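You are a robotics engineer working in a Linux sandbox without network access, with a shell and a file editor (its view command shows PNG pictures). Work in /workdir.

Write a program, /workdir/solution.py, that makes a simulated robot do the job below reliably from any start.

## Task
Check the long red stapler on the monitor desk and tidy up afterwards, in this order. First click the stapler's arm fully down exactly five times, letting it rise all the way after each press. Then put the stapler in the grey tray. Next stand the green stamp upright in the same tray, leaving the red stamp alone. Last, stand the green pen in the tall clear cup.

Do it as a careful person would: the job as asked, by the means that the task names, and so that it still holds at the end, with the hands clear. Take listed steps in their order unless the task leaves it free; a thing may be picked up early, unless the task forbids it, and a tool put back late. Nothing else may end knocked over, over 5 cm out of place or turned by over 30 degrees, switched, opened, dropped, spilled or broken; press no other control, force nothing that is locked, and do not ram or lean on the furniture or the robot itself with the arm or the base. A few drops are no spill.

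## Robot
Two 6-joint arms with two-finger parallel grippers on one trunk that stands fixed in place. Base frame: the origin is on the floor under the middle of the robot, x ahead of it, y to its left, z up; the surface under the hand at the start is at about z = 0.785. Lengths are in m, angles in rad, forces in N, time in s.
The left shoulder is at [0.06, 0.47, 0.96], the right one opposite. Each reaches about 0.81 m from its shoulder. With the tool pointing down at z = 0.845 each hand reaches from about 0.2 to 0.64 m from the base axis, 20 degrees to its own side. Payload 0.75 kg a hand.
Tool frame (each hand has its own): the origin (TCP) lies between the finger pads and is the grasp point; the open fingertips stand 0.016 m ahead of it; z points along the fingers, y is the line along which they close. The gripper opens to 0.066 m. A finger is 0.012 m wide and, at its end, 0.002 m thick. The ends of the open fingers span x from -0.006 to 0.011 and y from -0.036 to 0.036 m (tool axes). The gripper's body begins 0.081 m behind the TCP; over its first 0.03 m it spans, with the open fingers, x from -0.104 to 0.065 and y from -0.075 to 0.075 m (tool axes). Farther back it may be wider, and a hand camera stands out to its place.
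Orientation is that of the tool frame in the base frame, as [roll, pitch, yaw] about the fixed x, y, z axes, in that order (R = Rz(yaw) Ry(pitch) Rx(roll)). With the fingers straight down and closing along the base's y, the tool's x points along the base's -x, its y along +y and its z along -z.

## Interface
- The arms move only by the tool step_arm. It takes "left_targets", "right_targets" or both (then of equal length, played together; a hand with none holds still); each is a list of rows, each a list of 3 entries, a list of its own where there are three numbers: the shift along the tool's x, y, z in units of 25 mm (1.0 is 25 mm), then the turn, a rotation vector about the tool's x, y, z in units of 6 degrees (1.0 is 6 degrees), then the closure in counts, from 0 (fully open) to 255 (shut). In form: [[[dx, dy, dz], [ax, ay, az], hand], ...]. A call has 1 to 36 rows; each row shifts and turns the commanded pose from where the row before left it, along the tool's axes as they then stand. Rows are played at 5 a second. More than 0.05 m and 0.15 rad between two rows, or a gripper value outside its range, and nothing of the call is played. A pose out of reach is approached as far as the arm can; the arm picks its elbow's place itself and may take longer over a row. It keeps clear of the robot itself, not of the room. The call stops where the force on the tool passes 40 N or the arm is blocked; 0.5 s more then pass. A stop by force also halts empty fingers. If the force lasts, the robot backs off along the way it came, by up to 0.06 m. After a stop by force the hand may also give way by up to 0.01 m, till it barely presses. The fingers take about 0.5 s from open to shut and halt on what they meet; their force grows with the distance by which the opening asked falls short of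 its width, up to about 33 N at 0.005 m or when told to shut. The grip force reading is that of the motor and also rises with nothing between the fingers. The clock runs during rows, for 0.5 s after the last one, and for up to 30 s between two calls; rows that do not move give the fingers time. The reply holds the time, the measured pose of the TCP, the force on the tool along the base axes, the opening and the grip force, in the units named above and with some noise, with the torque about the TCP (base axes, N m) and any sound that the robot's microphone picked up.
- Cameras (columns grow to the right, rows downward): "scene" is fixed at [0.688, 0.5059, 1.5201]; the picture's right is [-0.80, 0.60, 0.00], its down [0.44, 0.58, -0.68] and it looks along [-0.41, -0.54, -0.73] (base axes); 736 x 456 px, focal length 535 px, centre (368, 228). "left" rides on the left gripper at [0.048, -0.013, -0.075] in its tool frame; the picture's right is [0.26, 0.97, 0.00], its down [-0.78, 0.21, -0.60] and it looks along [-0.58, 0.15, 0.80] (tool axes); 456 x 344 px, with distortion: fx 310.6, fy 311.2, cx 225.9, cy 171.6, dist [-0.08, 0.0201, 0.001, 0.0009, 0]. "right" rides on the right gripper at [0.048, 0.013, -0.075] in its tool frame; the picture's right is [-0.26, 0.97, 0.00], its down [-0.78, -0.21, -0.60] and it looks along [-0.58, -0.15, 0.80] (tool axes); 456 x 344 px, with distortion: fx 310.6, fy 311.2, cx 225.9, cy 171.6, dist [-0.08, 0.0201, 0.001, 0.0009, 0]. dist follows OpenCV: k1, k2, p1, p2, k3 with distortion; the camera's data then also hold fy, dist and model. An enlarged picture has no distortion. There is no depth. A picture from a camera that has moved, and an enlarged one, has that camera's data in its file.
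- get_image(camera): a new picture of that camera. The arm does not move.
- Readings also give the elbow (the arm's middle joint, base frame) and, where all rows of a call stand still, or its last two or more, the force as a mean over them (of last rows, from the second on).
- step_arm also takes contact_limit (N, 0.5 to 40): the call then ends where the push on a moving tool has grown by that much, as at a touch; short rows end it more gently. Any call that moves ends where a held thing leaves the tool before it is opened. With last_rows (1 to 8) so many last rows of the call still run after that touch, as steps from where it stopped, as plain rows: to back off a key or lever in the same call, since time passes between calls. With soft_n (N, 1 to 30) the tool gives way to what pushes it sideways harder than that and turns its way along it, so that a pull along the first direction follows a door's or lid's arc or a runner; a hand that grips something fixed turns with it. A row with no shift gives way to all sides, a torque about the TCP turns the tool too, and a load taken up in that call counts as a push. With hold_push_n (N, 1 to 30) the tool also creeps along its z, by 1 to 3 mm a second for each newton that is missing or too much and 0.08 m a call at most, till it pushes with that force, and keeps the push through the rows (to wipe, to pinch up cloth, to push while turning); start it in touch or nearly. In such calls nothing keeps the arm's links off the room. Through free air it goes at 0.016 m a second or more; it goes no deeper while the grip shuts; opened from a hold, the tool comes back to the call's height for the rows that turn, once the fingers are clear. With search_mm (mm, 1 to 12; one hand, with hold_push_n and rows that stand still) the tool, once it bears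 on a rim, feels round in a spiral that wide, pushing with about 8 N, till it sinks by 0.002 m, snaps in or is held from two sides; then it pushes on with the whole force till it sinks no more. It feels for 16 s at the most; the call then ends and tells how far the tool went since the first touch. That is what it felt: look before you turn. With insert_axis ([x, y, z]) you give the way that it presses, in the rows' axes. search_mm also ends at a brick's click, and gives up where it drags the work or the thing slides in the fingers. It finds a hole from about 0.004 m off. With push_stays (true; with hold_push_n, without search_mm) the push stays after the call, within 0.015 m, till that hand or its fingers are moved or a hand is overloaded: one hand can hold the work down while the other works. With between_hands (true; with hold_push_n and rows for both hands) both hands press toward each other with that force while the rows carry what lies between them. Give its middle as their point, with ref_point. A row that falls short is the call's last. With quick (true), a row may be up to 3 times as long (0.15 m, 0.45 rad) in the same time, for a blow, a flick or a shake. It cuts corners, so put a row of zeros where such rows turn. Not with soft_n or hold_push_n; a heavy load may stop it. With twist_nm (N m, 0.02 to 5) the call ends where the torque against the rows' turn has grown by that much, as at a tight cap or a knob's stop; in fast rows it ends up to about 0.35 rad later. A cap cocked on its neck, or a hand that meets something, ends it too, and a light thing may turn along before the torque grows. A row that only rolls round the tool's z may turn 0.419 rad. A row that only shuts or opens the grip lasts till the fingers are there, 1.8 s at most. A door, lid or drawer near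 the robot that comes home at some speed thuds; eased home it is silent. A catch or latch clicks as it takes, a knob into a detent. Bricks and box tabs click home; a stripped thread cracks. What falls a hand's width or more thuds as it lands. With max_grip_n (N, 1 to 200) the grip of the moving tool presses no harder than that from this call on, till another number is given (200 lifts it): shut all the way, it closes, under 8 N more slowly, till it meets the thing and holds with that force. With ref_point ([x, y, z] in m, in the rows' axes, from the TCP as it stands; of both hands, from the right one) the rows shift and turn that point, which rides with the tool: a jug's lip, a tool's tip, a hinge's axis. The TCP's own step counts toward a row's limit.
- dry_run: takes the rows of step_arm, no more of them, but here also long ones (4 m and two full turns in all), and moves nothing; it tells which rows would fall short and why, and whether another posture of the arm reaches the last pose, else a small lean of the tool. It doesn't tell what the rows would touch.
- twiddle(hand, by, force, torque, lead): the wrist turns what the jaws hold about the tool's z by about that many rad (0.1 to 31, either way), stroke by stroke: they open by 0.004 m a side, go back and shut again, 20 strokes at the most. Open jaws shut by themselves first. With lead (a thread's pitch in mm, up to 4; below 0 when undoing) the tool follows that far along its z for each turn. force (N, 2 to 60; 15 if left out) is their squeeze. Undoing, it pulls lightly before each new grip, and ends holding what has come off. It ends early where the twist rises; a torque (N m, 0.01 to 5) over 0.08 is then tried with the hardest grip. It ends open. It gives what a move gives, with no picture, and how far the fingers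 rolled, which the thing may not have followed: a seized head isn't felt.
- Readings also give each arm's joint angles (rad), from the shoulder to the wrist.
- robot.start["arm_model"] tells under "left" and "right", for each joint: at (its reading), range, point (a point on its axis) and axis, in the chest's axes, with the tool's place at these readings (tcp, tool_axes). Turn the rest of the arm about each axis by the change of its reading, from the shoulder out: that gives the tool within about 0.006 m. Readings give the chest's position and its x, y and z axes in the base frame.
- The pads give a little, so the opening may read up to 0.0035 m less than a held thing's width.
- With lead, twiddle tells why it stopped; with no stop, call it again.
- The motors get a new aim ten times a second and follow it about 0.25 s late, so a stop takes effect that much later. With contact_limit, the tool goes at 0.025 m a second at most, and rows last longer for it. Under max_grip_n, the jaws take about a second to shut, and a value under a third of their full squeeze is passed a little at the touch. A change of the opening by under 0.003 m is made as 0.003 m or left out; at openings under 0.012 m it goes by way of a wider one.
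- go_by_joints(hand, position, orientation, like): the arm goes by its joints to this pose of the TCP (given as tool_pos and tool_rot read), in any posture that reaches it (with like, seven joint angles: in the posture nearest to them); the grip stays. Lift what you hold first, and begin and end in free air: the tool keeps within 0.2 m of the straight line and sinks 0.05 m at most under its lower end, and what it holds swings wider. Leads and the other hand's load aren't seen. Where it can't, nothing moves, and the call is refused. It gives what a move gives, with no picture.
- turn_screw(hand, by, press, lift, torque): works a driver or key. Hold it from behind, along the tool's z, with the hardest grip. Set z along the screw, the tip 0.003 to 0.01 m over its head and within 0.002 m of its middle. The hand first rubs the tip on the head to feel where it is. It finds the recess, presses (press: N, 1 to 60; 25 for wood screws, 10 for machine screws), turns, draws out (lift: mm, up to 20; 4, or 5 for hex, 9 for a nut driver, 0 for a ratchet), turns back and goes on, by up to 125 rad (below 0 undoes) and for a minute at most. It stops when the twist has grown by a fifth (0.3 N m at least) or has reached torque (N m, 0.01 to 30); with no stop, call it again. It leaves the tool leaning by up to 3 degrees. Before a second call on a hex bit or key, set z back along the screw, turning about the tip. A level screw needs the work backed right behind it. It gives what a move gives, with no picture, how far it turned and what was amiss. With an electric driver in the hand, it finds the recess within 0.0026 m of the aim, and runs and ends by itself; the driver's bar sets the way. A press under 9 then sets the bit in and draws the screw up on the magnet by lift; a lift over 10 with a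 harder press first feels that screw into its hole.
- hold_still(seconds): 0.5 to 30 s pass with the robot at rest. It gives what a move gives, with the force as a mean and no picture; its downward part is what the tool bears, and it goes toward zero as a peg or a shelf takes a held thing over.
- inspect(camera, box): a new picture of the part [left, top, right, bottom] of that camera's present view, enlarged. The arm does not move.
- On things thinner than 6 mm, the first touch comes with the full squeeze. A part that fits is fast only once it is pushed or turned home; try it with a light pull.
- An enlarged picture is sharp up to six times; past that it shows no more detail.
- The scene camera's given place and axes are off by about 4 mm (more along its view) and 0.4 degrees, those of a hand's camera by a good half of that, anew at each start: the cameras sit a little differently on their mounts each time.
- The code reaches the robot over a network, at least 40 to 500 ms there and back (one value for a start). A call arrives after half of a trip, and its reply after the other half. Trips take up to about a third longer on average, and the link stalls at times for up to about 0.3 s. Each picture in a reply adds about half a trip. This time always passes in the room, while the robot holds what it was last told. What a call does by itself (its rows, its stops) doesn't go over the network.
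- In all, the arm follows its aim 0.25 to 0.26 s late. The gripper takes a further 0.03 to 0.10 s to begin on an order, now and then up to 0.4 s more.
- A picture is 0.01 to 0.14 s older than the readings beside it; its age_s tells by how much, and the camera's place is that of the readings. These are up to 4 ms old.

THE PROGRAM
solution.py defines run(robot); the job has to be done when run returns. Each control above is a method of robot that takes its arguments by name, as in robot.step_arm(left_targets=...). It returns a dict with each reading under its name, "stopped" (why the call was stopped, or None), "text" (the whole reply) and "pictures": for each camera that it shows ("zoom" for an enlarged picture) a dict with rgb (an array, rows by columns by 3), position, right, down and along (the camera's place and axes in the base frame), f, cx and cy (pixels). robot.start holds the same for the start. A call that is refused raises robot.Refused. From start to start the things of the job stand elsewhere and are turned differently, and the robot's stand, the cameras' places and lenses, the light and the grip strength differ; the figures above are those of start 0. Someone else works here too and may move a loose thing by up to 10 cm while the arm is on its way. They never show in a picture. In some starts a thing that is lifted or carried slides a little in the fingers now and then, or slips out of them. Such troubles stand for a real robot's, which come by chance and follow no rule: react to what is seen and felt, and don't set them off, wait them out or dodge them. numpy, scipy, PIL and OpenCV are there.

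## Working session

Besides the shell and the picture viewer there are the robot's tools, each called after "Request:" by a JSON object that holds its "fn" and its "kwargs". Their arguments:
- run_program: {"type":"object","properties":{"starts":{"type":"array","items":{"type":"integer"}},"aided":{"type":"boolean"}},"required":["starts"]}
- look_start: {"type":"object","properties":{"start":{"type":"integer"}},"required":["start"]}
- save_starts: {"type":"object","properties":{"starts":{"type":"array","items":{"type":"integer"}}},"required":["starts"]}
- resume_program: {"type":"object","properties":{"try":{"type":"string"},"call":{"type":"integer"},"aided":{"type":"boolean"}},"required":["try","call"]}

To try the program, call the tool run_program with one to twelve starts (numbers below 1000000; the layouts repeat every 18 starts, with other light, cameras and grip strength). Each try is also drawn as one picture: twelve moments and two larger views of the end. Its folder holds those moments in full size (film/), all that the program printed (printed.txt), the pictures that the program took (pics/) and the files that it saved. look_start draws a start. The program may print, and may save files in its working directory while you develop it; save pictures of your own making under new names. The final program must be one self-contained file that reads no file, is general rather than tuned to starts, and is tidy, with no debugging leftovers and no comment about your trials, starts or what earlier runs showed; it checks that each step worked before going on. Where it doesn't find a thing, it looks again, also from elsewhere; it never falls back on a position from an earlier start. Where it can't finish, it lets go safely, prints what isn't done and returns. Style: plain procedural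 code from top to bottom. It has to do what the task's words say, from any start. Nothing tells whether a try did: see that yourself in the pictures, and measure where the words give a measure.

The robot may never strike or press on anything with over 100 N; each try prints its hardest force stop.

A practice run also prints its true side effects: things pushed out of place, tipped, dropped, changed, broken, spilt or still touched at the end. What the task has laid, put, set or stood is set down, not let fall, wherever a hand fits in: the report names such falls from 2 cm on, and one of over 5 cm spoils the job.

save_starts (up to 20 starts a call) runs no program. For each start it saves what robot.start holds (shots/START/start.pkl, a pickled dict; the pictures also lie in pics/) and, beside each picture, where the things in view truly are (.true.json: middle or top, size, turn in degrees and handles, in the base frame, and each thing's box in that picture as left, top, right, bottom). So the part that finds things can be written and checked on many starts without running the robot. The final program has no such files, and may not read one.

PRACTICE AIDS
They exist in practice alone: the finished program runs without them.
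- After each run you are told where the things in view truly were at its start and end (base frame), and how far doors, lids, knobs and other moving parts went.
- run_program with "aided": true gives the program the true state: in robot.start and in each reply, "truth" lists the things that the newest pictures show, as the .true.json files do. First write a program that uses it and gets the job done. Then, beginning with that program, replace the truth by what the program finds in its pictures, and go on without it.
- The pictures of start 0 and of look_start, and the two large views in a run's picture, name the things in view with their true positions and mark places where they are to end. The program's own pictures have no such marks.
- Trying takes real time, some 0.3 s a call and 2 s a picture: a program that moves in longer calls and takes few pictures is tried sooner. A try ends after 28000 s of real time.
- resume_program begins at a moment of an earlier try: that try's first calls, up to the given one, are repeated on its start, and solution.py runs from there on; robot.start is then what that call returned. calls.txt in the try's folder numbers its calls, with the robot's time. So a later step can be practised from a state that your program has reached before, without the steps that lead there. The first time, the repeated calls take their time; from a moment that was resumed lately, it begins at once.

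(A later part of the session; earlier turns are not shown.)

View /workdir/dev/scenes0.png

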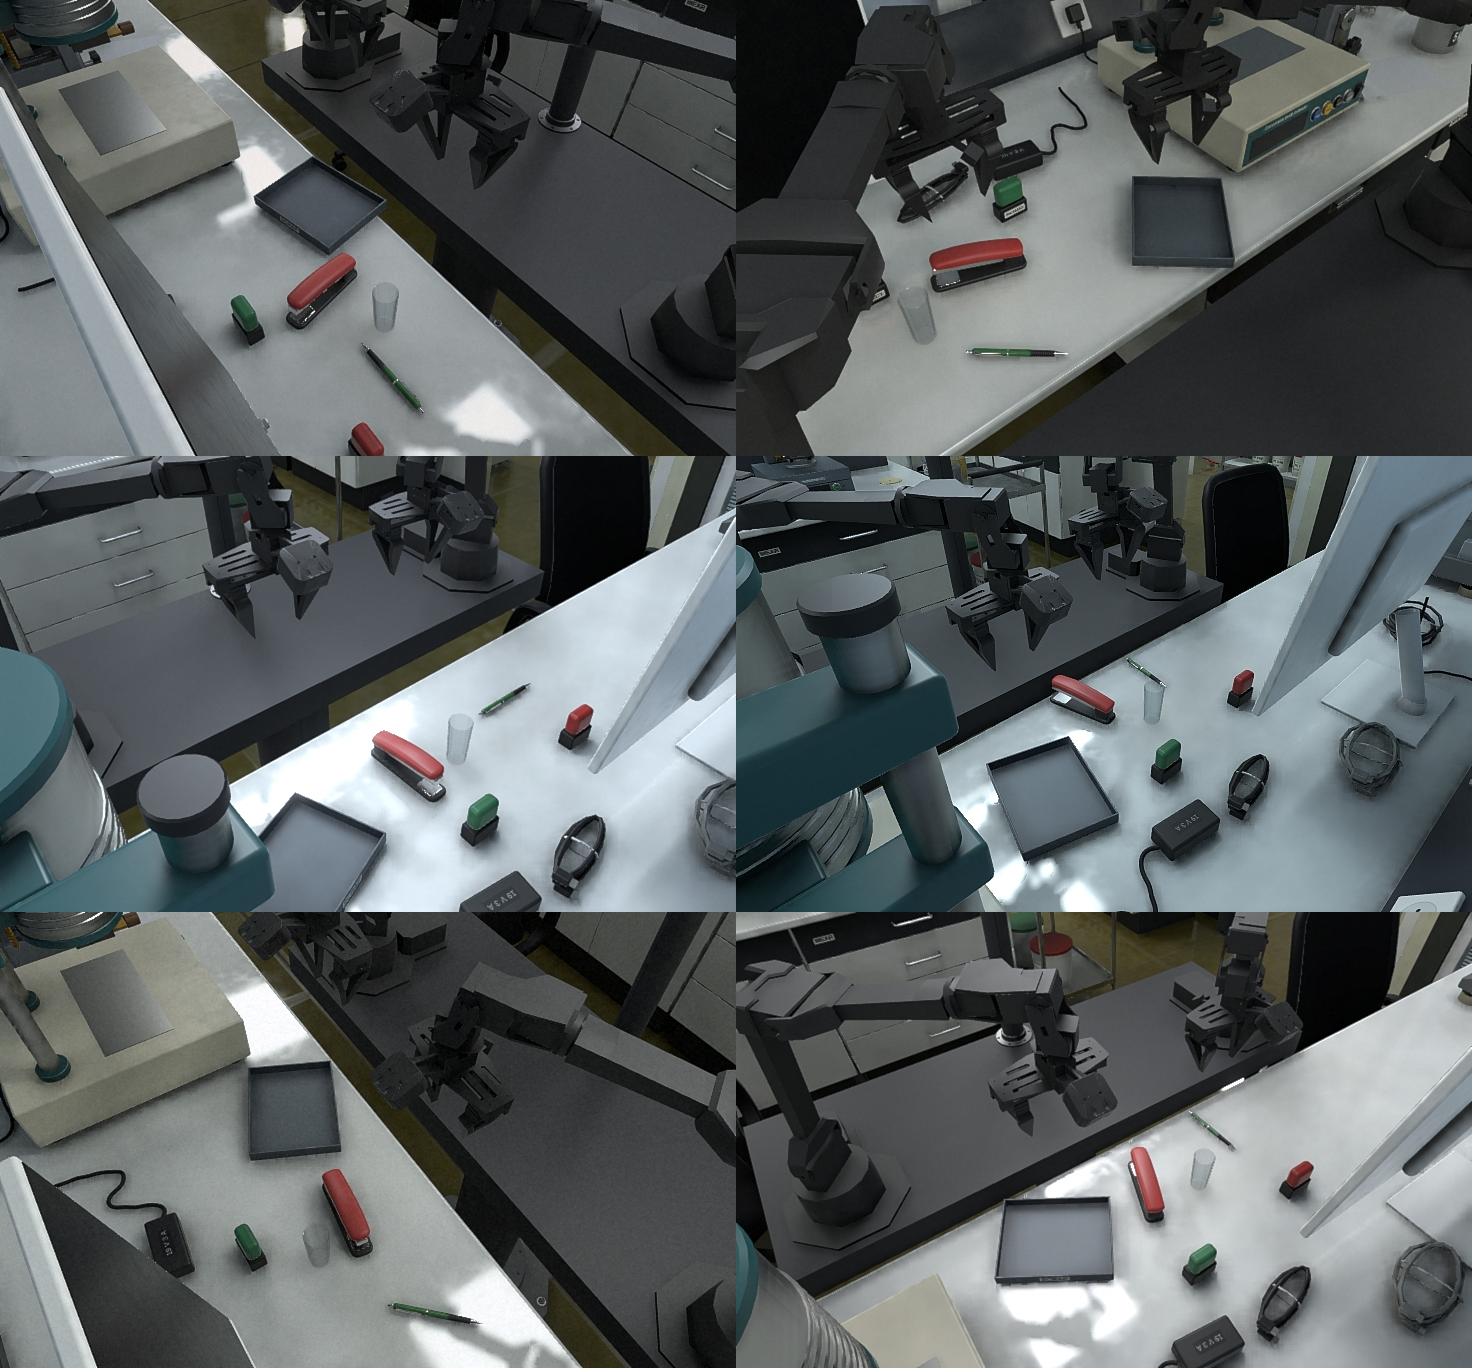

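View /workdir/dev/scenes1.png

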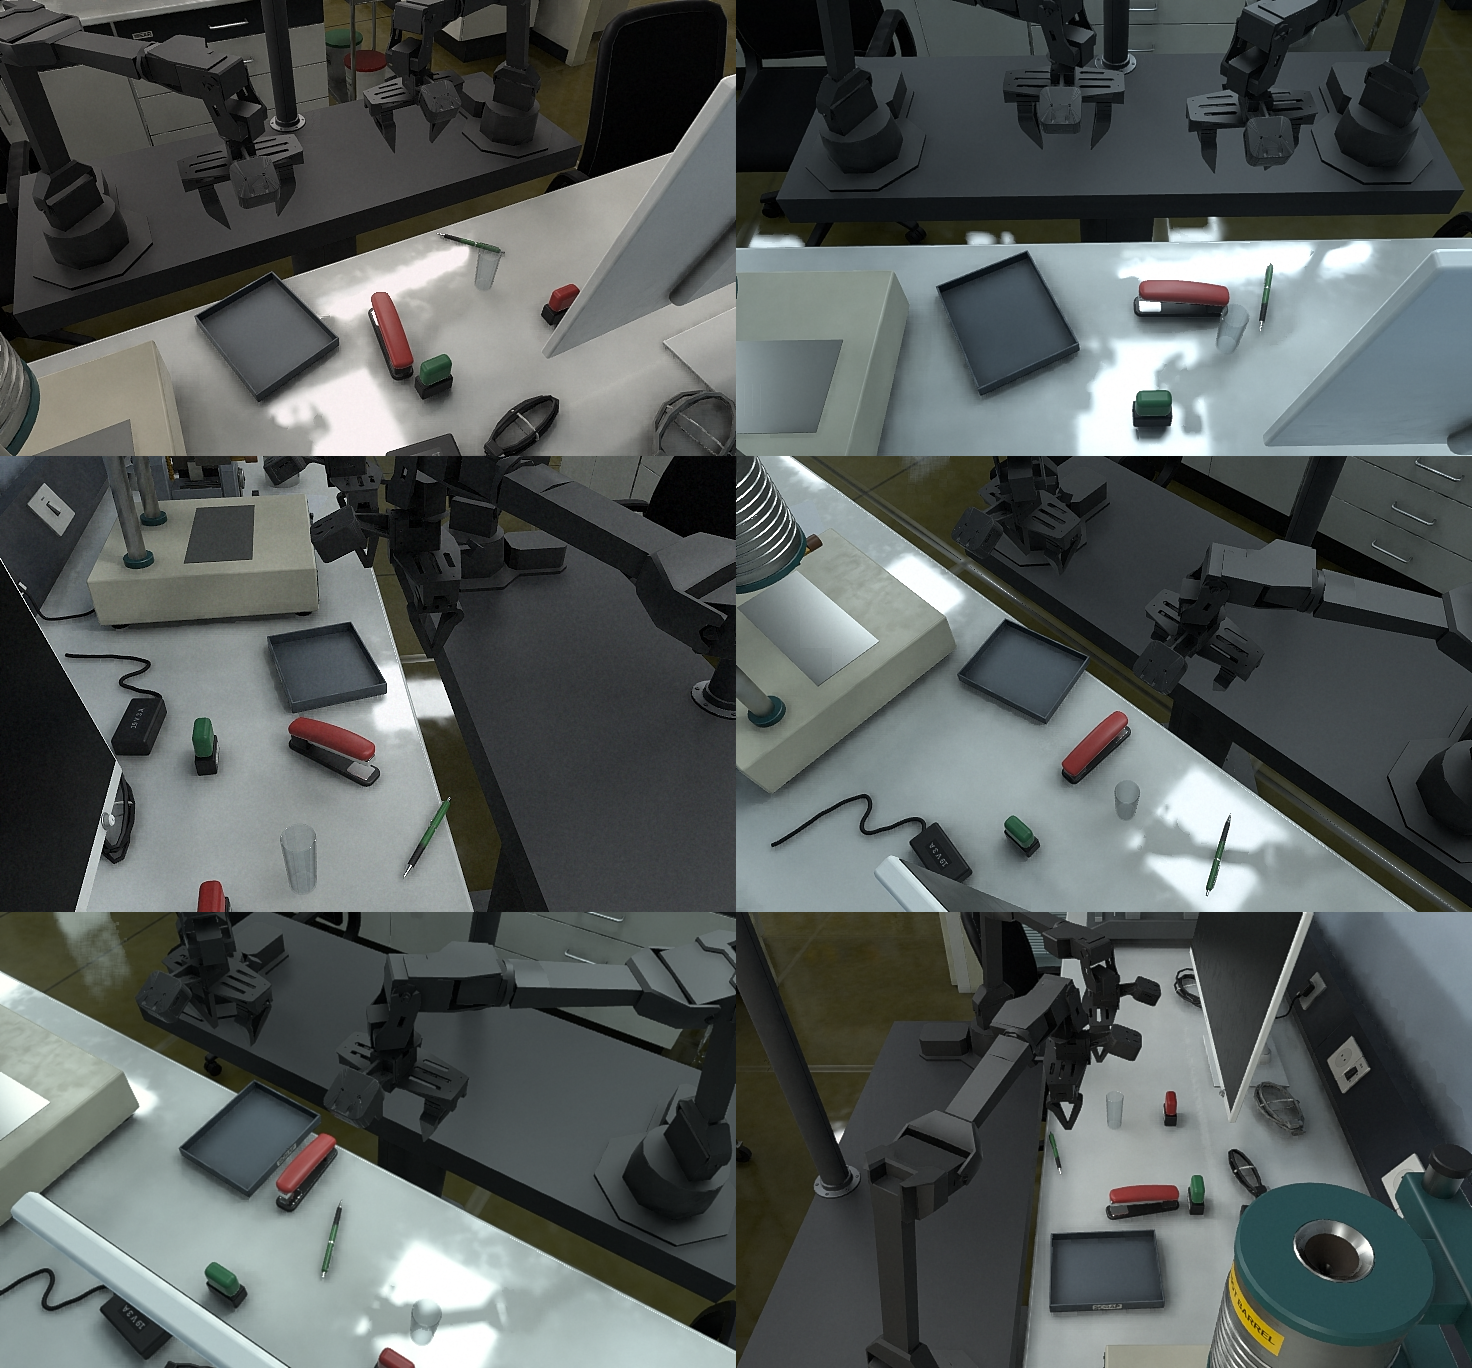

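View /workdir/dev/scenes2.png

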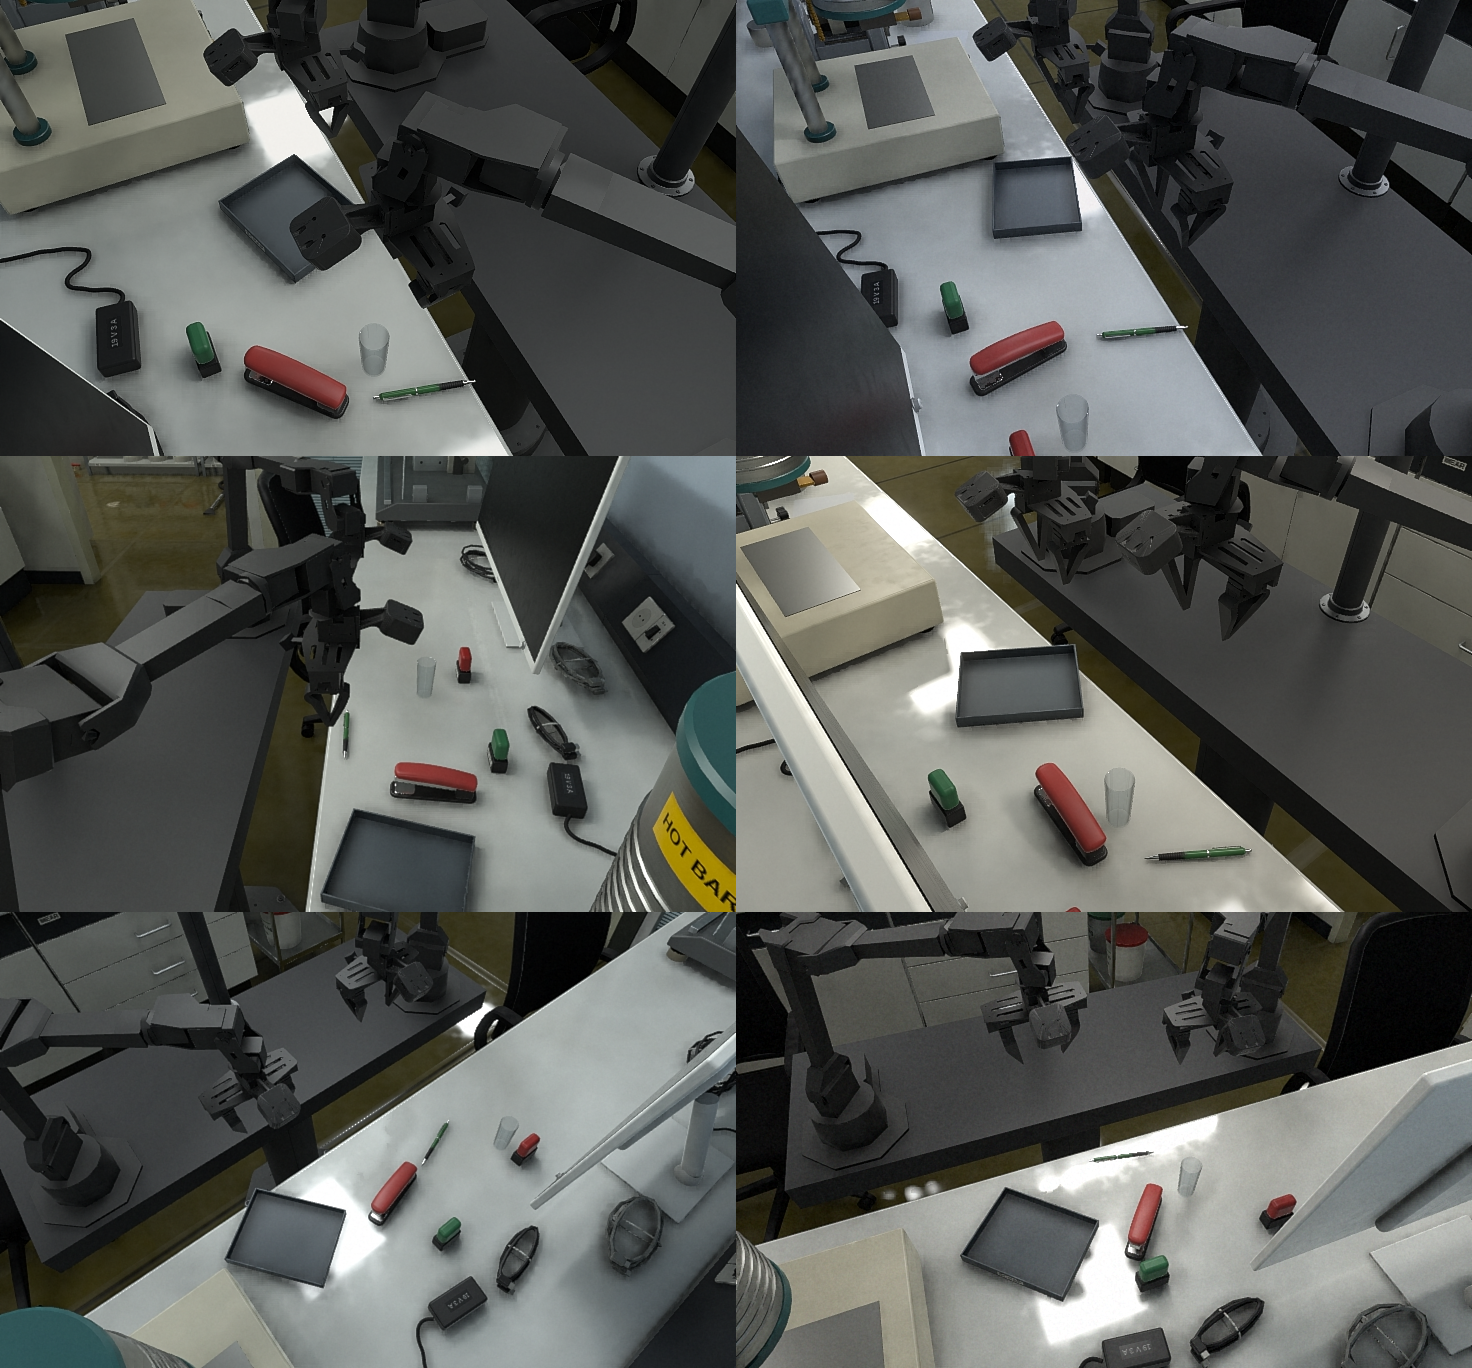

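```bash
cd /workdir; cat > dev/base.py <<'EOF'
import pickle, time
import numpy as np, cv2
from scipy.spatial.transform import Rotation as Rot
np.set_printoptions(precision=4, suppress=True, linewidth=200)
def pose(r,h):
    return np.array(r[h+'_tool_pos']), Rot.from_euler('xyz', r[h+'_tool_rot']).as_matrix()
def proj(c,P):
    P=np.atleast_2d(P)-c['position']; z=P@c['along']; x=P@c['right']/z; y=P@c['down']/z
    if 'dist' in c:
        k1,k2,p1,p2,k3=c['dist']; r2=x*x+y*y; s=1+k1*r2+k2*r2*r2
        x,y=x*s+2*p1*x*y+p2*(r2+2*x*x), y*s+p1*(r2+2*y*y)+2*p2*x*y
    return np.c_[c['f']*x+c['cx'], c.get('fy',c['f'])*y+c['cy']]
def rows_to(p0,R0,p1,R1,grip,step=0.025,astep=0.12,nmin=1):
    w=Rot.from_matrix(R0.T@R1).as_rotvec()
    n=int(max(nmin,np.ceil(np.linalg.norm(p1-p0)/step),np.ceil(np.linalg.norm(w)/astep)))
    rows=[];R=R0.copy();dR=Rot.from_rotvec(w/n).as_matrix()
    for i in range(n):
        rows.append([(R.T@(p1-p0)/n/0.025).tolist(),(w/n/np.radians(6)).tolist(),grip]);R=R@dR
    return rows
def toolR(az,tilt,roll=0):
    # fingers lean by tilt toward azimuth az
    return (Rot.from_euler('z',az,degrees=True)*Rot.from_euler('y',-tilt,degrees=True)).as_matrix()@np.diag([-1.,1,-1])@Rot.from_euler('z',roll,degrees=True).as_matrix()
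EOF
cat > dev/exp1.py <<'EOF'
def run(robot):
    s=robot.start
    print(s.keys()); print(s['truth'])
    c=s['pictures']['scene']
    for t in s['truth'] if isinstance(s['truth'],list) else []:
        pass
    for name,P,half in [('stapler',[0.404,-0.024,0.81],62),('stamp',[0.56,-0.02,0.82],45),('pen',[0.388,0.238,0.79],45),('cup',[0.433,0.061,0.828],45),('hand',[0.3058,-0.1793,1.17],110)]:
        u,v=proj(c,P)[0]
        r=robot.inspect(camera='scene',box=[int(max(0,u-half)),int(max(0,v-half*0.75)),int(u+half),int(v+half*0.75)])
        print(name,r.keys(),{k:(x.shape if k=='rgb' else x) for k,x in r['pictures']['zoom'].items()}); print(r['text'])
    p,R=pose(s,'right')
    r=robot.step_arm(right_targets=[[[0,0,0],[0,0,0],0]]*2); print(r['text'], r['pictures'].keys())
    p1=np.array([0.33,-0.12,0.95]);R1=toolR(40,0)
    t=time.time()
    r=robot.step_arm(right_targets=rows_to(p,R,p1,R1,0)); print(time.time()-t,r['text'], r['pictures'].keys()); print(r['truth'])
    r=robot.step_arm(right_targets=[[[0,0,0],[0,0,0],0]]*3); print(r['text'])
    r=robot.step_arm(right_targets=[[[0,0,0],[0,0,0],0]]*3); print(r['text'])
    r=robot.inspect(camera='right',box=[0,0,456,344]); print({k:(x.shape if k=='rgb' else x) for k,x in r['pictures']['zoom'].items()})
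    r=robot.inspect(camera='right',box=[114,0,342,172]); print({k:(x.shape if k=='rgb' else x) for k,x in r['pictures']['zoom'].items()})
    r=robot.dry_run(right_targets=[[[-12,0,0],[0,0,0],0]]); print(r)
    r=robot.get_image(camera='scene'); print(r['text'])
    r=robot.hold_still(seconds=0.5); print(r['text'])
    r=robot.go_by_joints(hand='right',position=[0.35,-0.2,1.0],orientation=[3.1416,0,3.1416]); print(r['text'])
EOF
cat dev/base.py dev/exp1.py > solution.py
```

```text
(no output)
```

Request:
{"fn": "run_program", "kwargs": {"starts": [2], "aided": true}}

```text
start 2: the program ran to its end; ended at 10 s after 15 calls; force stops 0; side effects: none; picture: runs/002_start2/film.png
truly, at the start (base frame, m): stapler arm middle [0.404, -0.024, 0.826], turned to -0.0 degrees (shut 0.0, open 9.0); stapler middle [0.405, -0.024, 0.801], turned -176.0 degrees; scrap tray top [0.449, -0.26, 0.788], turned 112.0 degrees; passed stamp middle [0.56, -0.02, 0.82], turned -90.0 degrees; pen middle [0.388, 0.238, 0.79], turned 89.0 degrees; tall sample cup middle [0.433, 0.061, 0.828], turned -90.0 degrees; scrap tray middle [0.449, -0.26, 0.796], turned 112.0 degrees; computer power button middle [0.627, 0.185, 0.914], slid to -0.0 (shut 0.0, open 0.004); reject stamp middle [0.53, 0.25, 0.82], turned -90.0 degrees
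truly, at the end (base frame, m): stapler arm middle [0.404, -0.024, 0.826], turned to -0.0 degrees (shut 0.0, open 9.0); stapler middle [0.405, -0.024, 0.801], turned -176.0 degrees; scrap tray top [0.449, -0.26, 0.788], turned 112.0 degrees; passed stamp middle [0.56, -0.02, 0.82], turned -90.0 degrees; pen middle [0.388, 0.238, 0.79], turned 89.0 degrees; tall sample cup middle [0.433, 0.061, 0.828], turned -90.0 degrees; scrap tray middle [0.449, -0.26, 0.796], turned 112.0 degrees; power adapter middle [0.665, -0.095, 0.801], turned -98.0 degrees; computer power button middle [0.627, 0.185, 0.914], slid to -0.0 (shut 0.0, open 0.004); reject stamp middle [0.53, 0.25, 0.82], turned -90.0 degrees; adapter cord middle [0.717, -0.254, 0.789]
truly, parts that move: stapler arm turns from 0 (shut) to 9 (open) degrees: -0 at the start, -0 to -0 on the way, -0 at the end; computer power button slides from 0 (shut) to 4 (open) mm: -0 at the start, -0 to -0 on the way, -0 at the end
, 0.87]}, {'name': 'scrap tray', 'centre': [0.449, -0.26, 0.796], 'size': [0.2, 0.16, 0.022], 'yaw': 112.0, 'tilt': 0, 'foot_top_z': [0.785, 0.807]}, {'name': 'power adapter', 'centre': [0.665, -0.095, 0.801], 'size': [0.1, 0.052, 0.032], 'yaw': -98.0, 'tilt': 0, 'foot_top_z': [0.785, 0.817]}, {'name': 'computer power button', 'centre': [0.627, 0.185, 0.914], 'handles': [[0.624, 0.185, 0.915]], 'moves': 'slides', 'axis': [0.99, 0.0, -0.14], 'now': -0.0, 'shut_open': [0.0, 0.004]}, {'name': 'reject stamp', 'centre': [0.53, 0.25, 0.82], 'size': [0.054, 0.028, 0.07], 'yaw': -90.0, 'tilt': 0, 'foot_top_z': [0.785, 0.855]}, {'name': 'tied cable bundle', 'centre': [0.676, 0.066, 0.799], 'size': [0.158, 0.058, 0.033], 'yaw': -78.0, 'tilt': 2, 'foot_top_z': [0.779, 0.819]}, {'name': 'adapter cord', 'centre':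 [0.717, -0.254, 0.789], 'corners': [[0.832, -0.321, 0.788], [0.658, -0.148, 0.798], [0.647, -0.169, 0.793], [0.832, -0.321, 0.788]], 'top_z': 0.798}], 'pictures': {}}
taken
clock: 8.5
left_tool_pos: [0.2783, 0.0821, 1.0806]
left_tool_rot: [3.129, -0.007, 3.14]
left_wrist_force: [-2.7, 4.0, -2.5]
left_mean force: [-1.98, 3.64, -2.68]
left_torque: [-0.18, -0.17, 0.03]
left_gripper_width: 0.066
left_grasp_force: 0.1
left_joint angles: [1.058, 0.328, 0.0, 1.058, 0.0, 1.77, 1.056]
left_elbow: [0.1351, 0.337, 1.2251]
right_tool_pos: [0.3312, -0.1221, 0.9557]
right_tool_rot: [-3.141, 0.003, -2.45]
right_wrist_force: [-2.1, -3.9, 2.8]
right_mean force: [-2.49, -3.98, 2.68]
right_torque: [-0.26, 0.16, -0.03]
right_gripper_width: 0.066
right_grasp_force: 0.1
right_joint angles: [0.909, 0.314, 0.0, 1.497, 0.0, 1.328, 0.218]
right_elbow: [0.1522, -0.3521, 1.227]
chest position: [-0.0001, -0.0001, 0.96]
chest axes: [[1.0, 0.0, 0.0], [0.0, 1.0, 0.0], [0.0, 0.0, 1.0]]
clock: 9.8
left_tool_pos: [0.2783, 0.0821, 1.0807]
left_tool_rot: [3.129, -0.007, 3.14]
left_wrist_force: [-2.1, 4.3, -3.4]
left_torque: [-0.22, -0.18, -0.03]
left_gripper_width: 0.066
left_grasp_force: 0.0
left_joint angles: [1.058, 0.328, 0.0, 1.058, 0.0, 1.77, 1.056]
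left_elbow: [0.1351, 0.337, 1.2251]
right_tool_pos: [0.3509, -0.1961, 0.9856]
right_tool_rot: [-3.119, -0.023, -3.133]
right_wrist_force: [12.1, 12.8, 1.3]
right_torque: [0.36, -0.19, -0.01]
right_gripper_width: 0.066
right_grasp_force: 0.1
right_joint angles: [0.756, 0.18, 0.0, 1.59, 0.0, 1.405, 0.745]
right_elbow: [0.1418, -0.3931, 1.2451]
chest position: [-0.0001, -0.0001, 0.96]
chest axes: [[1.0, 0.0, 0.0], [0.0, 1.0, 0.0], [0.0, 0.0, 1.0]]
```

```bash
cd /workdir; ls -R runs/002_start2; cat runs/002_start2/calls.txt | cut -c1-200; cut -c1-700 runs/002_start2/printed.txt | grep -v -E "^(left_|chest|right_elbow|right_gr)" | head -90
```

```text
runs/002_start2:
calls.txt
film
film.png
pics
printed.txt
solution.py

runs/002_start2/film:
00_0s.png
01_0s.png
02_5s.png
03_5s.png
04_5s.png
05_5s.png
06_7s.png
07_7s.png
08_7s.png
09_7s.png
10_10s.png
11_10s.png

runs/002_start2/pics:
000_left.json
000_left.png
000_right.json
000_right.png
000_scene.json
000_scene.png
001_zoom.json
001_zoom.png
002_zoom.json
002_zoom.png
003_zoom.json
003_zoom.png
004_zoom.json
004_zoom.png
005_zoom.json
005_zoom.png
011_zoom.json
011_zoom.png
012_zoom.json
012_zoom.png
014_scene.json
014_scene.png
1 0.1 s inspect
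2 0.3 s inspect
3 0.5 s inspect
4 0.7 s inspect
5 0.9 s inspect
6 2.0 s step_arm
7 4.1 s step_arm
8 5.4 s step_arm
9 6.6 s step_arm
10 6.8 s inspect
11 7.0 s inspect
12 7.2 s dry_run
13 7.3 s get_image
14 8.5 s hold_still
15 9.8 s go_by_joints
dict_keys(['stopped', 'text', 'clock', 'left_tool_pos', 'left_tool_rot', 'left_wrist_force', 'left_torque', 'left_gripper_width', 'left_grasp_force', 'left_joint angles', 'left_elbow', 'right_tool_pos', 'right_tool_rot', 'right_wrist_force', 'right_torque', 'right_gripper_width', 'right_grasp_force', 'right_joint angles', 'right_elbow', 'chest position', 'chest axes', 'truth', 'pictures', 'arm_model'])
[{'name': 'stapler arm', 'centre': [0.404, -0.024, 0.826], 'handles': [[0.445, -0.021, 0.841]], 'moves': 'turns', 'axis': [-0.06, 1.0, 0.0], 'pivot': [0.346, -0.028, 0.809], 'now': -0.0, 'shut_open': [0.0, 9.0]}, {'name': 'stapler', 'centre': [0.405, -0.024, 0.801], 'size': [0.15, 0.038, 0.032], 'yaw': -176.0, 'tilt': 0, 'foot_top_z': [0.785, 0.817]}, {'name': 'scrap tray', 'top': [0.449, -0.26, 0.788], 'size': [0.184, 0.144], 'yaw': 112.0}, {'name': 'passed stamp', 'centre': [0.56, -0.02, 0.82], 'size': [0.054, 0.028, 0.07], 'yaw': -90.0, 'tilt': 0, 'foot_top_z': [0.785, 0.855]}, {'name': 'pen', 'centre': [0.388, 0.238, 0.79], 'size': [0.142, 0.012, 0.01], 'yaw': 89.0, 'tilt': 0, 'foot_top_
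stapler dict_keys(['stopped', 'text', '4.90 times; it has an f, cx and cy of its own', 'truth', 'pictures']) {'position': array([ 0.8817, -0.5014,  1.5411]), 'right': array([0.629 , 0.7774, 0.    ]), 'down': array([ 0.5007, -0.4051, -0.765 ]), 'along': array([-0.5948,  0.4812, -0.644 ]), 'f': 2967.9, 'cx': 157.2, 'cy': -152.0, 'age_s': 0.099, 'rgb': (456, 736, 3)}
4.90 times; it has an f, cx and cy of its own
stamp dict_keys(['stopped', 'text', '6.71 times; it has an f, cx and cy of its own', 'truth', 'pictures']) {'position': array([ 0.8817, -0.5014,  1.5411]), 'right': array([0.629 , 0.7774, 0.    ]), 'down': array([ 0.5007, -0.4051, -0.765 ]), 'along': array([-0.5948,  0.4812, -0.644 ]), 'f': 4059.1, 'cx': -416.6, 'cy': -663.9, 'age_s': 0.098, 'rgb': (456, 736, 3)}
6.71 times; it has an f, cx and cy of its own
pen dict_keys(['stopped', 'text', '6.81 times; it has an f, cx and cy of its own', 'truth', 'pictures']) {'position': array([ 0.8817, -0.5014,  1.5411]), 'right': array([0.629 , 0.7774, 0.    ]), 'down': array([ 0.5007, -0.4051, -0.765 ]), 'along': array([-0.5948,  0.4812, -0.644 ]), 'f': 4119.7, 'cx': -591.6, 'cy': 129.3, 'age_s': 0.074, 'rgb': (456, 736, 3)}
6.81 times; it has an f, cx and cy of its own
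cup dict_keys(['stopped', 'text', '6.71 times; it has an f, cx and cy of its own', 'truth', 'pictures']) {'position': array([ 0.8817, -0.5014,  1.5411]), 'right': array([0.629 , 0.7774, 0.    ]), 'down': array([ 0.5007, -0.4051, -0.765 ]), 'along': array([-0.5948,  0.4812, -0.644 ]), 'f': 4059.1, 'cx': -262.4, 'cy': -147.5, 'age_s': 0.083, 'rgb': (456, 736, 3)}
6.71 times; it has an f, cx and cy of its own
hand dict_keys(['stopped', 'text', '2.76 times; it has an f, cx and cy of its own', 'truth', 'pictures']) {'position': array([ 0.8817, -0.5014,  1.5411]), 'right': array([0.629 , 0.7774, 0.    ]), 'down': array([ 0.5007, -0.4051, -0.765 ]), 'along': array([-0.5948,  0.4812, -0.644 ]), 'f': 1672.8, 'cx': 622.3, 'cy': 536.1, 'age_s': 0.093, 'rgb': (456, 736, 3)}
2.76 times; it has an f, cx and cy of its own
clock: 2.0
right_tool_pos: [0.3058, -0.1793, 1.098]
right_tool_rot: [-3.133, -0.005, -3.14]
right_wrist_force: [-1.1, -1.0, -2.1]
right_mean force: [-1.37, -1.4, -2.22]
right_torque: [0.17, -0.14, -0.01]
right_joint angles: [0.869, 0.089, 0.0, 1.333, 0.0, 1.73, 0.867]
right joints allow a turn about the tool's z of: [2.094, -3.84]
1.5238282680511475 clock: 4.1
right_tool_pos: [0.3315, -0.1224, 0.9572]
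right_tool_rot: [-3.142, 0.005, -2.454]
right_wrist_force: [-1.8, -3.0, 3.5]
right_torque: [-0.37, 0.18, -0.01]
right_joint angles: [0.908, 0.311, 0.0, 1.497, 0.0, 1.328, 0.22]
right joints allow a turn about the tool's z of: [2.793, -3.142]
[{'name': 'stapler arm', 'centre': [0.404, -0.024, 0.826], 'handles': [[0.445, -0.021, 0.841]], 'moves': 'turns', 'axis': [-0.06, 1.0, 0.0], 'pivot': [0.346, -0.028, 0.809], 'now': -0.0, 'shut_open': [0.0, 9.0]}, {'name': 'stapler', 'centre': [0.405, -0.024, 0.801], 'size': [0.15, 0.038, 0.032], 'yaw': -176.0, 'tilt': 0, 'foot_top_z': [0.785, 0.817]}, {'name': 'scrap tray', 'top': [0.449, -0.26, 0.788], 'size': [0.184, 0.144], 'yaw': 112.0}, {'name': 'passed stamp', 'centre': [0.56, -0.02, 0.82], 'size': [0.054, 0.028, 0.07], 'yaw': -90.0, 'tilt': 0, 'foot_top_z': [0.785, 0.855]}, {'name': 'pen', 'centre': [0.388, 0.238, 0.79], 'size': [0.142, 0.012, 0.01], 'yaw': 89.0, 'tilt': 0, 'foot_top_
clock: 5.4
right_tool_pos: [0.3314, -0.1223, 0.9562]
right_tool_rot: [3.141, 0.003, -2.452]
right_wrist_force: [-2.9, -4.2, 2.8]
right_mean force: [-2.03, -4.17, 3.25]
right_torque: [-0.32, 0.16, 0.0]
right_joint angles: [0.909, 0.312, 0.0, 1.497, 0.0, 1.328, 0.218]
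right joints allow a turn about the tool's z of: [2.793, -3.142]
clock: 6.6
right_tool_pos: [0.3313, -0.1222, 0.956]
right_tool_rot: [3.141, 0.003, -2.452]
right_wrist_force: [-3.0, -3.4, 2.0]
right_mean force: [-2.08, -4.02, 3.15]
right_torque: [-0.32, 0.11, 0.01]
right_joint angles: [0.909, 0.312, 0.0, 1.497, 0.0, 1.328, 0.218]
right joints allow a turn about the tool's z of: [2.793, -3.142]
{'position': array([ 0.2856, -0.1429,  1.0307]), 'right': array([-0.4182,  0.9084,  0.0013]), 'down': array([0.7274, 0.334 , 0.5995]), 'along': array([ 0.5441,  0.2517, -0.8004]), 'f': 292.3, 'cx': 226.4, 'cy': 173.5, 'age_s': 0.107, 'rgb': (347, 456, 3)}
{'position': array([ 0.2856, -0.1429,  1.0307]), 'right': array([-0.4183,  0.9084,  0.0013]), 'down': array([0.7274, 0.334 , 0.5995]), 'along': array([ 0.5441,  0.2517, -0.8004]), 'f': 599.9, 'cx': 224.0, 'cy': 344.4, 'age_s': 0.093, 'rgb': (347, 456, 3)}
{'stopped': None, 'text': 'right hand would fall short: row 1 (row 1: the arm is stretched; short by 0.165 m and 0.0 rad; no clear posture reaches the last pose from here)', 'right hand would fall short': 'row 1 (row 1: the arm is stretched; short by 0.165 m and 0.0 rad; no clear posture reaches the last pose from here)', 'truth': [{'name': 'stapler arm', 'centre': [0.404, -0.024, 0.826], 'handles': [[0.445, -0.021, 0.841]], 'moves': 'turns', 'axis': [-0.06, 1.0, 0.0], 'pivot': [0.346, -0.028, 0.809], 'now': -0.0, 'shut_open': [0.0, 9.0]}, {'name': 'stapler', 'centre': [0.405, -0.024, 0.801], 'size': [0.15, 0.038, 0.032], 'yaw': -176.0, 'tilt': 0, 'foot_top_z': [0.785, 0.817]}, {'name': 'scr
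taken
clock: 8.5
right_tool_pos: [0.3312, -0.1221, 0.9557]
right_tool_rot: [-3.141, 0.003, -2.45]
right_wrist_force: [-2.1, -3.9, 2.8]
right_mean force: [-2.49, -3.98, 2.68]
right_torque: [-0.26, 0.16, -0.03]
right_joint angles: [0.909, 0.314, 0.0, 1.497, 0.0, 1.328, 0.218]
clock: 9.8
right_tool_pos: [0.3509, -0.1961, 0.9856]
right_tool_rot: [-3.119, -0.023, -3.133]
right_wrist_force: [12.1, 12.8, 1.3]
right_torque: [0.36, -0.19, -0.01]
right_joint angles: [0.756, 0.18, 0.0, 1.59, 0.0, 1.405, 0.745]
```

View /workdir/runs/002_start2/film.png

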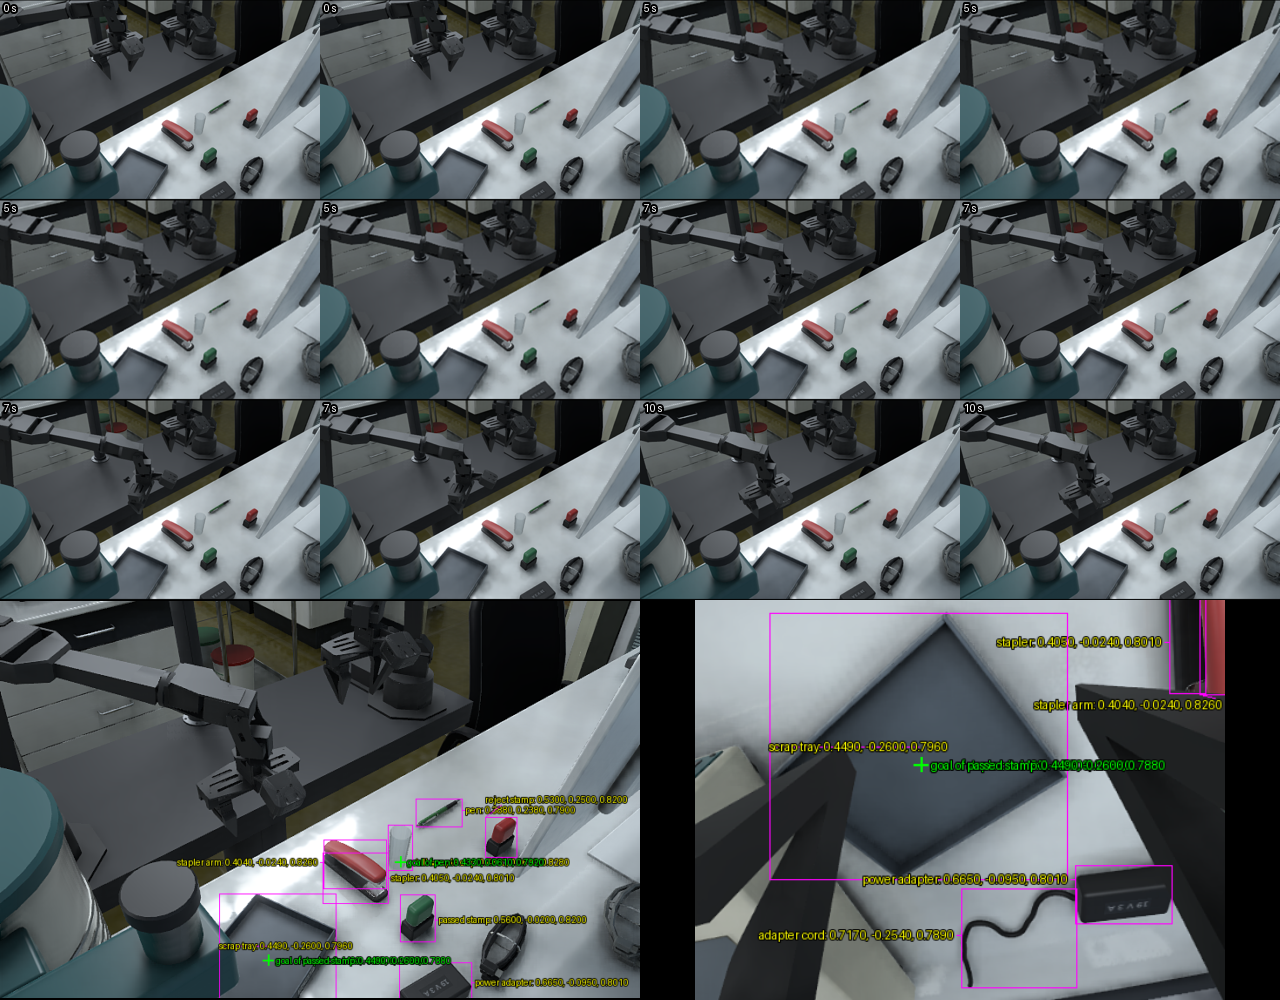

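```bash
cd /workdir; cat > dev/sheet.py <<'EOF'
import sys,glob,numpy as np,cv2
# sheet.py out cols width files...
out,cols,w=sys.argv[1],int(sys.argv[2]),int(sys.argv[3])
ims=[]
for f in sys.argv[4:]:
    a=cv2.imread(f); a=cv2.resize(a,(w,int(round(a.shape[0]*w/a.shape[1]))),interpolation=cv2.INTER_AREA if w<a.shape[1] else cv2.INTER_CUBIC)
    cv2.putText(a,f.split('/')[-1][:-4],(3,12),0,0.4,(0,255,255),1); ims.append(a)
h=max(a.shape[0] for a in ims); rows=-(-len(ims)//cols)
S=np.zeros((rows*h,cols*w,3),np.uint8)
for i,a in enumerate(ims): S[i//cols*h:i//cols*h+a.shape[0],i%cols*w:(i%cols+1)*w]=a
cv2.imwrite(out,S)
EOF
cd runs/002_start2/pics; python3 /workdir/dev/sheet.py /workdir/dev/s.png 2 736 001_zoom.png 002_zoom.png 003_zoom.png 004_zoom.png 005_zoom.png 011_zoom.png
```

```text
(no output)
```

View /workdir/dev/s.png

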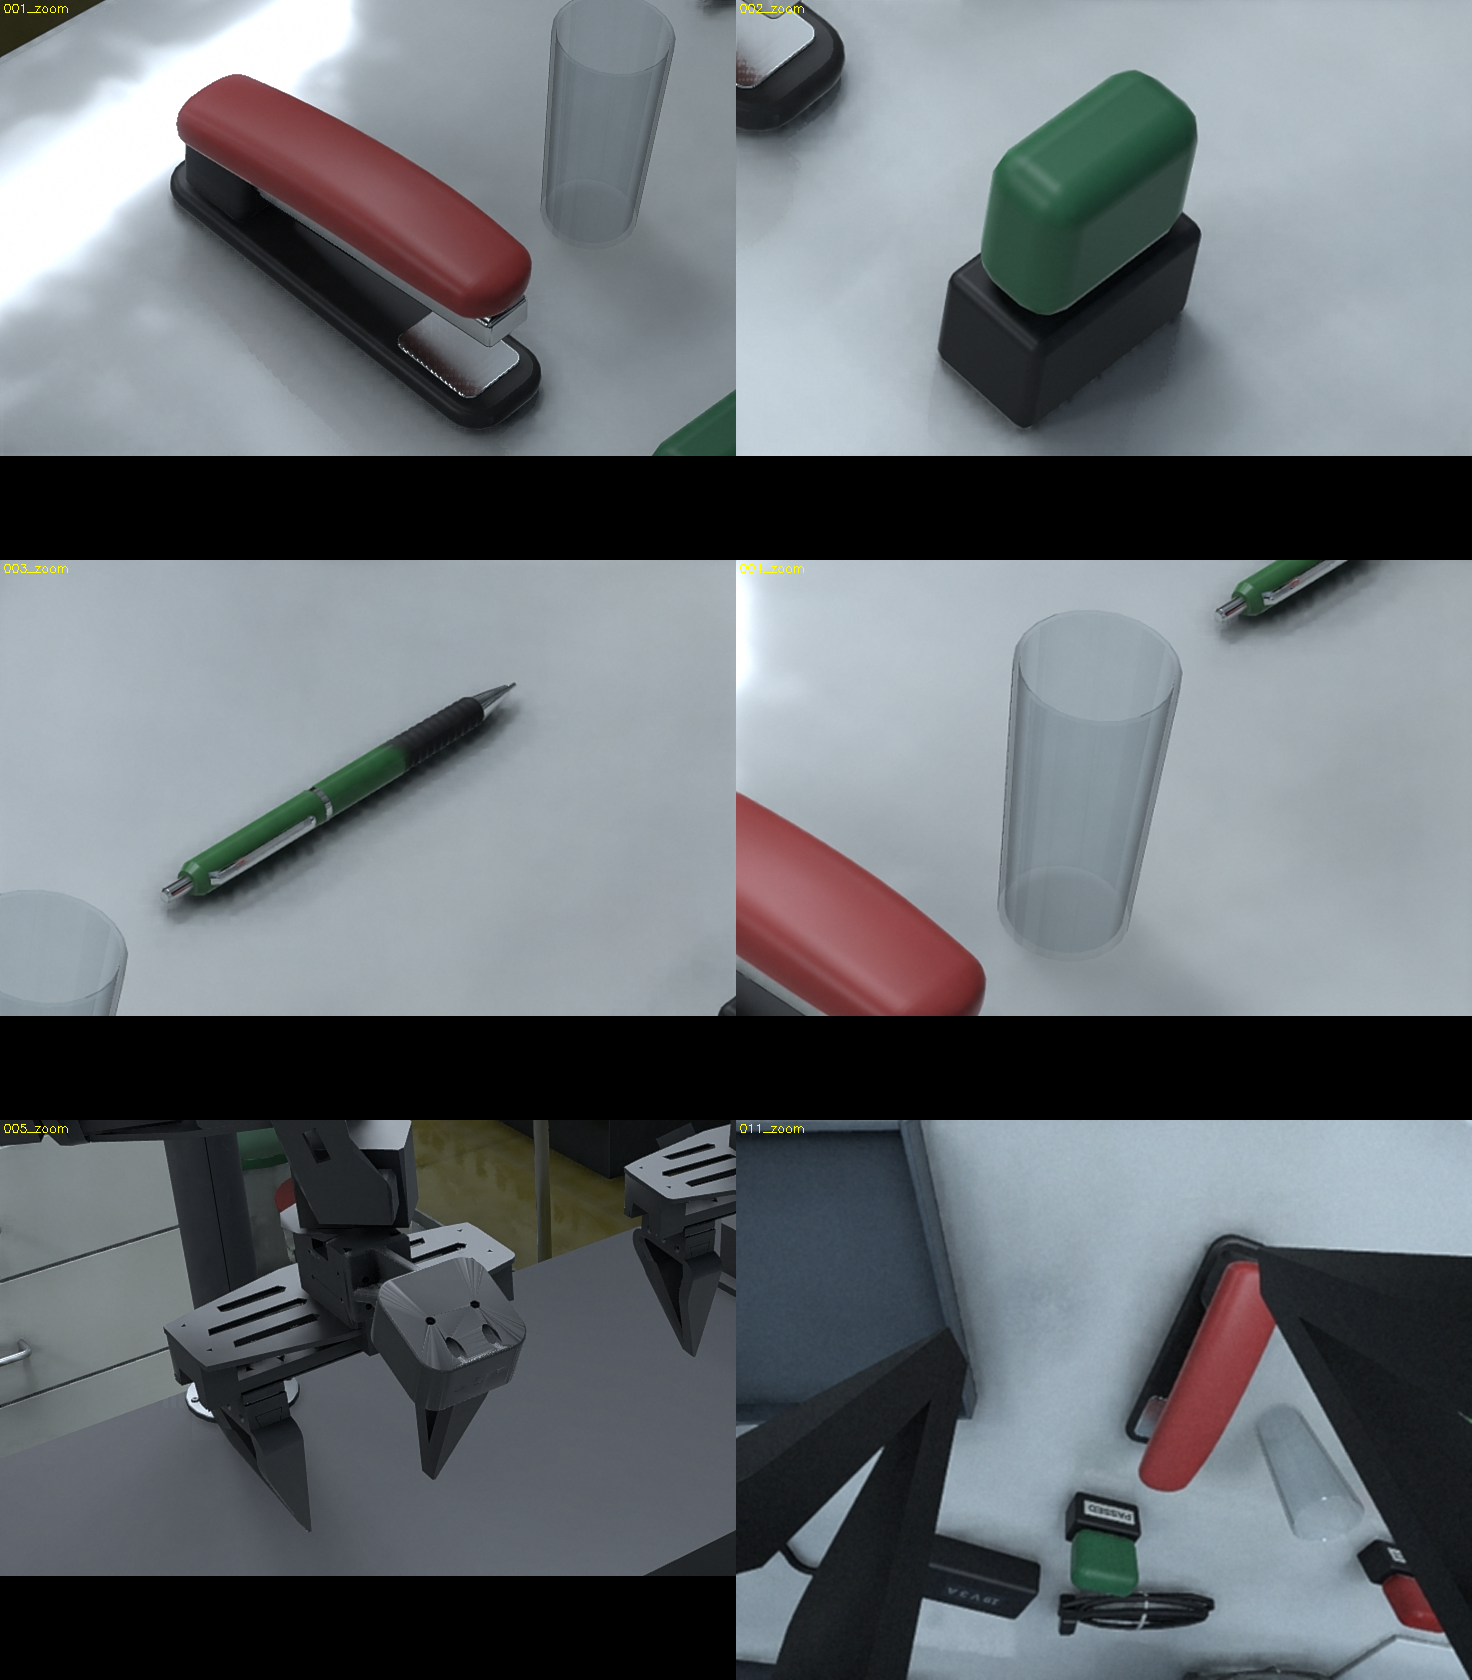

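```bash
cd /workdir; cat >> dev/base.py <<'EOF'
J=[0,1,3,4,5,6]
def fk(m,q,jac=False):
    R=np.eye(3);t=np.zeros(3);ax=[];pt=[]
    for i,j in enumerate(J):
        a=np.array(m['axis'][j]);a=a/np.linalg.norm(a);p=np.array(m['point'][j])
        ax.append(R@a);pt.append(R@p+t)
        Q=Rot.from_rotvec(a*(q[i]-m['at'][j])).as_matrix()
        t=t+R@(p-Q@p);R=R@Q
    p=R@np.array(m['tcp'])+t; T=R@Rot.from_matrix(np.array(m['tool_axes']).T).as_matrix()
    if jac: return p+[0,0,0.96],T,np.array([np.r_[np.cross(a,p-c),a] for a,c in zip(ax,pt)]).T
    return p+[0,0,0.96],T
def ik(m,p,R,q):
    q=np.array(q,float)
    for _ in range(50):
        a,A,Jm=fk(m,q,True);e=np.r_[p-a,Rot.from_matrix(R@A.T).as_rotvec()]
        if np.abs(e).max()<1e-6:break
        d=np.linalg.solve(Jm.T@Jm+1e-5*np.eye(6),Jm.T@e);q+=d*min(1,0.3/np.abs(d).max())
    return q
def joints(r,h): return np.array(r[h+'_joint angles'])[J]
CMD={};G={'left':0,'right':0};RB=[None]
def init(robot):
    RB[0]=robot
    for h in G: CMD[h]=pose(robot.start,h)
def go(h,p,R=None,grip=None,step=0.025,astep=0.12,still=0,**kw):
    p=np.array(p,float);R=CMD[h][1] if R is None else R
    if grip is not None:G[h]=grip
    rows=rows_to(*CMD[h],p,R,G[h],step,astep)+[[[0,0,0],[0,0,0],G[h]]]*still
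    for i in range(0,len(rows),36): r=RB[0].step_arm(**{h+'_targets':rows[i:i+36]},**kw)
    CMD[h]=(p,R);return r
def tr(r,n):
    for t in r['truth']:
        if t['name']==n and 'centre' in t:return t
def extra(r):
    return [l for l in r['text'].split('\n') if not l.startswith(('left_','right_','chest','clock','right joints','left joints'))]
def show(tag,r,h):
    m=RB[0].start['arm_model'][h];p,R=pose(r,h);q=joints(r,h)
    print(tag,'t',r['clock'],'p',p,'p-cmd mm',np.round((p-CMD[h][0])*1e3,1),'dq deg',np.round(np.degrees(q-ik(m,*CMD[h],q)),2),'F',r.get(h+'_mean force',r[h+'_wrist_force']),'w',r[h+'_gripper_width'],r[h+'_grasp_force'],r['stopped'] or '',extra(r) or '')
EOF
cat > dev/exp2.py <<'EOF'
def run(robot):
    init(robot);s=robot.start;h='right'
    R=toolR(20,10);c=np.array([0.40,-0.12,0.97])
    show('arrive',go(h,c,R,255),h)
    for k in range(2): show('still',robot.hold_still(seconds=1),h)
    for d in [(0,0,.03),(0,0,-.03),(.03,0,0),(-.03,0,0),(0,.03,0),(0,-.03,0),(0,0,.003),(0,0,.003),(0,0,.003),(0,0,.003),(0,0,.003),(0,0,.003)]:
        c=c+d;show(str(d),go(h,c,step=0.01,still=2),h)
    for rv in [(0,0,10),(0,0,-10),(10,0,0),(-10,0,0),(0,10,0),(0,-10,0)]:
        R=R@Rot.from_rotvec(np.radians(rv)).as_matrix();show(str(rv),go(h,c,R,still=2),h)
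    P=np.array(tr(s,'stapler arm')['handles'][0]);R=toolR(4,10)
    show('above',go(h,P+[0,0,0.07],R),h)
    r=go(h,P+[0,0,0.035],still=2);show('above',r,h)
    P[:2]-=(pose(r,h)[0]-CMD[h][0])[:2]
    robot.get_image(camera='right')
    sc=s['pictures']['scene'];u,v=proj(sc,P)[0];box=[int(u-70),int(v-50),int(u+50),int(v+30)]
    for z in list(np.arange(0.025,-0.061,-0.005)):
        r=go(h,P+[0,0,z],still=2);show('%.3f'%z,r,h)
        t=robot.inspect(camera='scene',box=box) if round(z*1000)%15==0 else r
        print('     now',tr(t,'stapler arm')['now'],tr(t,'stapler')['centre'],tr(t,'stapler')['yaw'])
        if r['stopped']:break
    r=go(h,P+[0,0,0.06],still=2);show('up',r,h)
EOF
cat dev/base.py dev/exp2.py > solution.py
```

```text
(no output)
```

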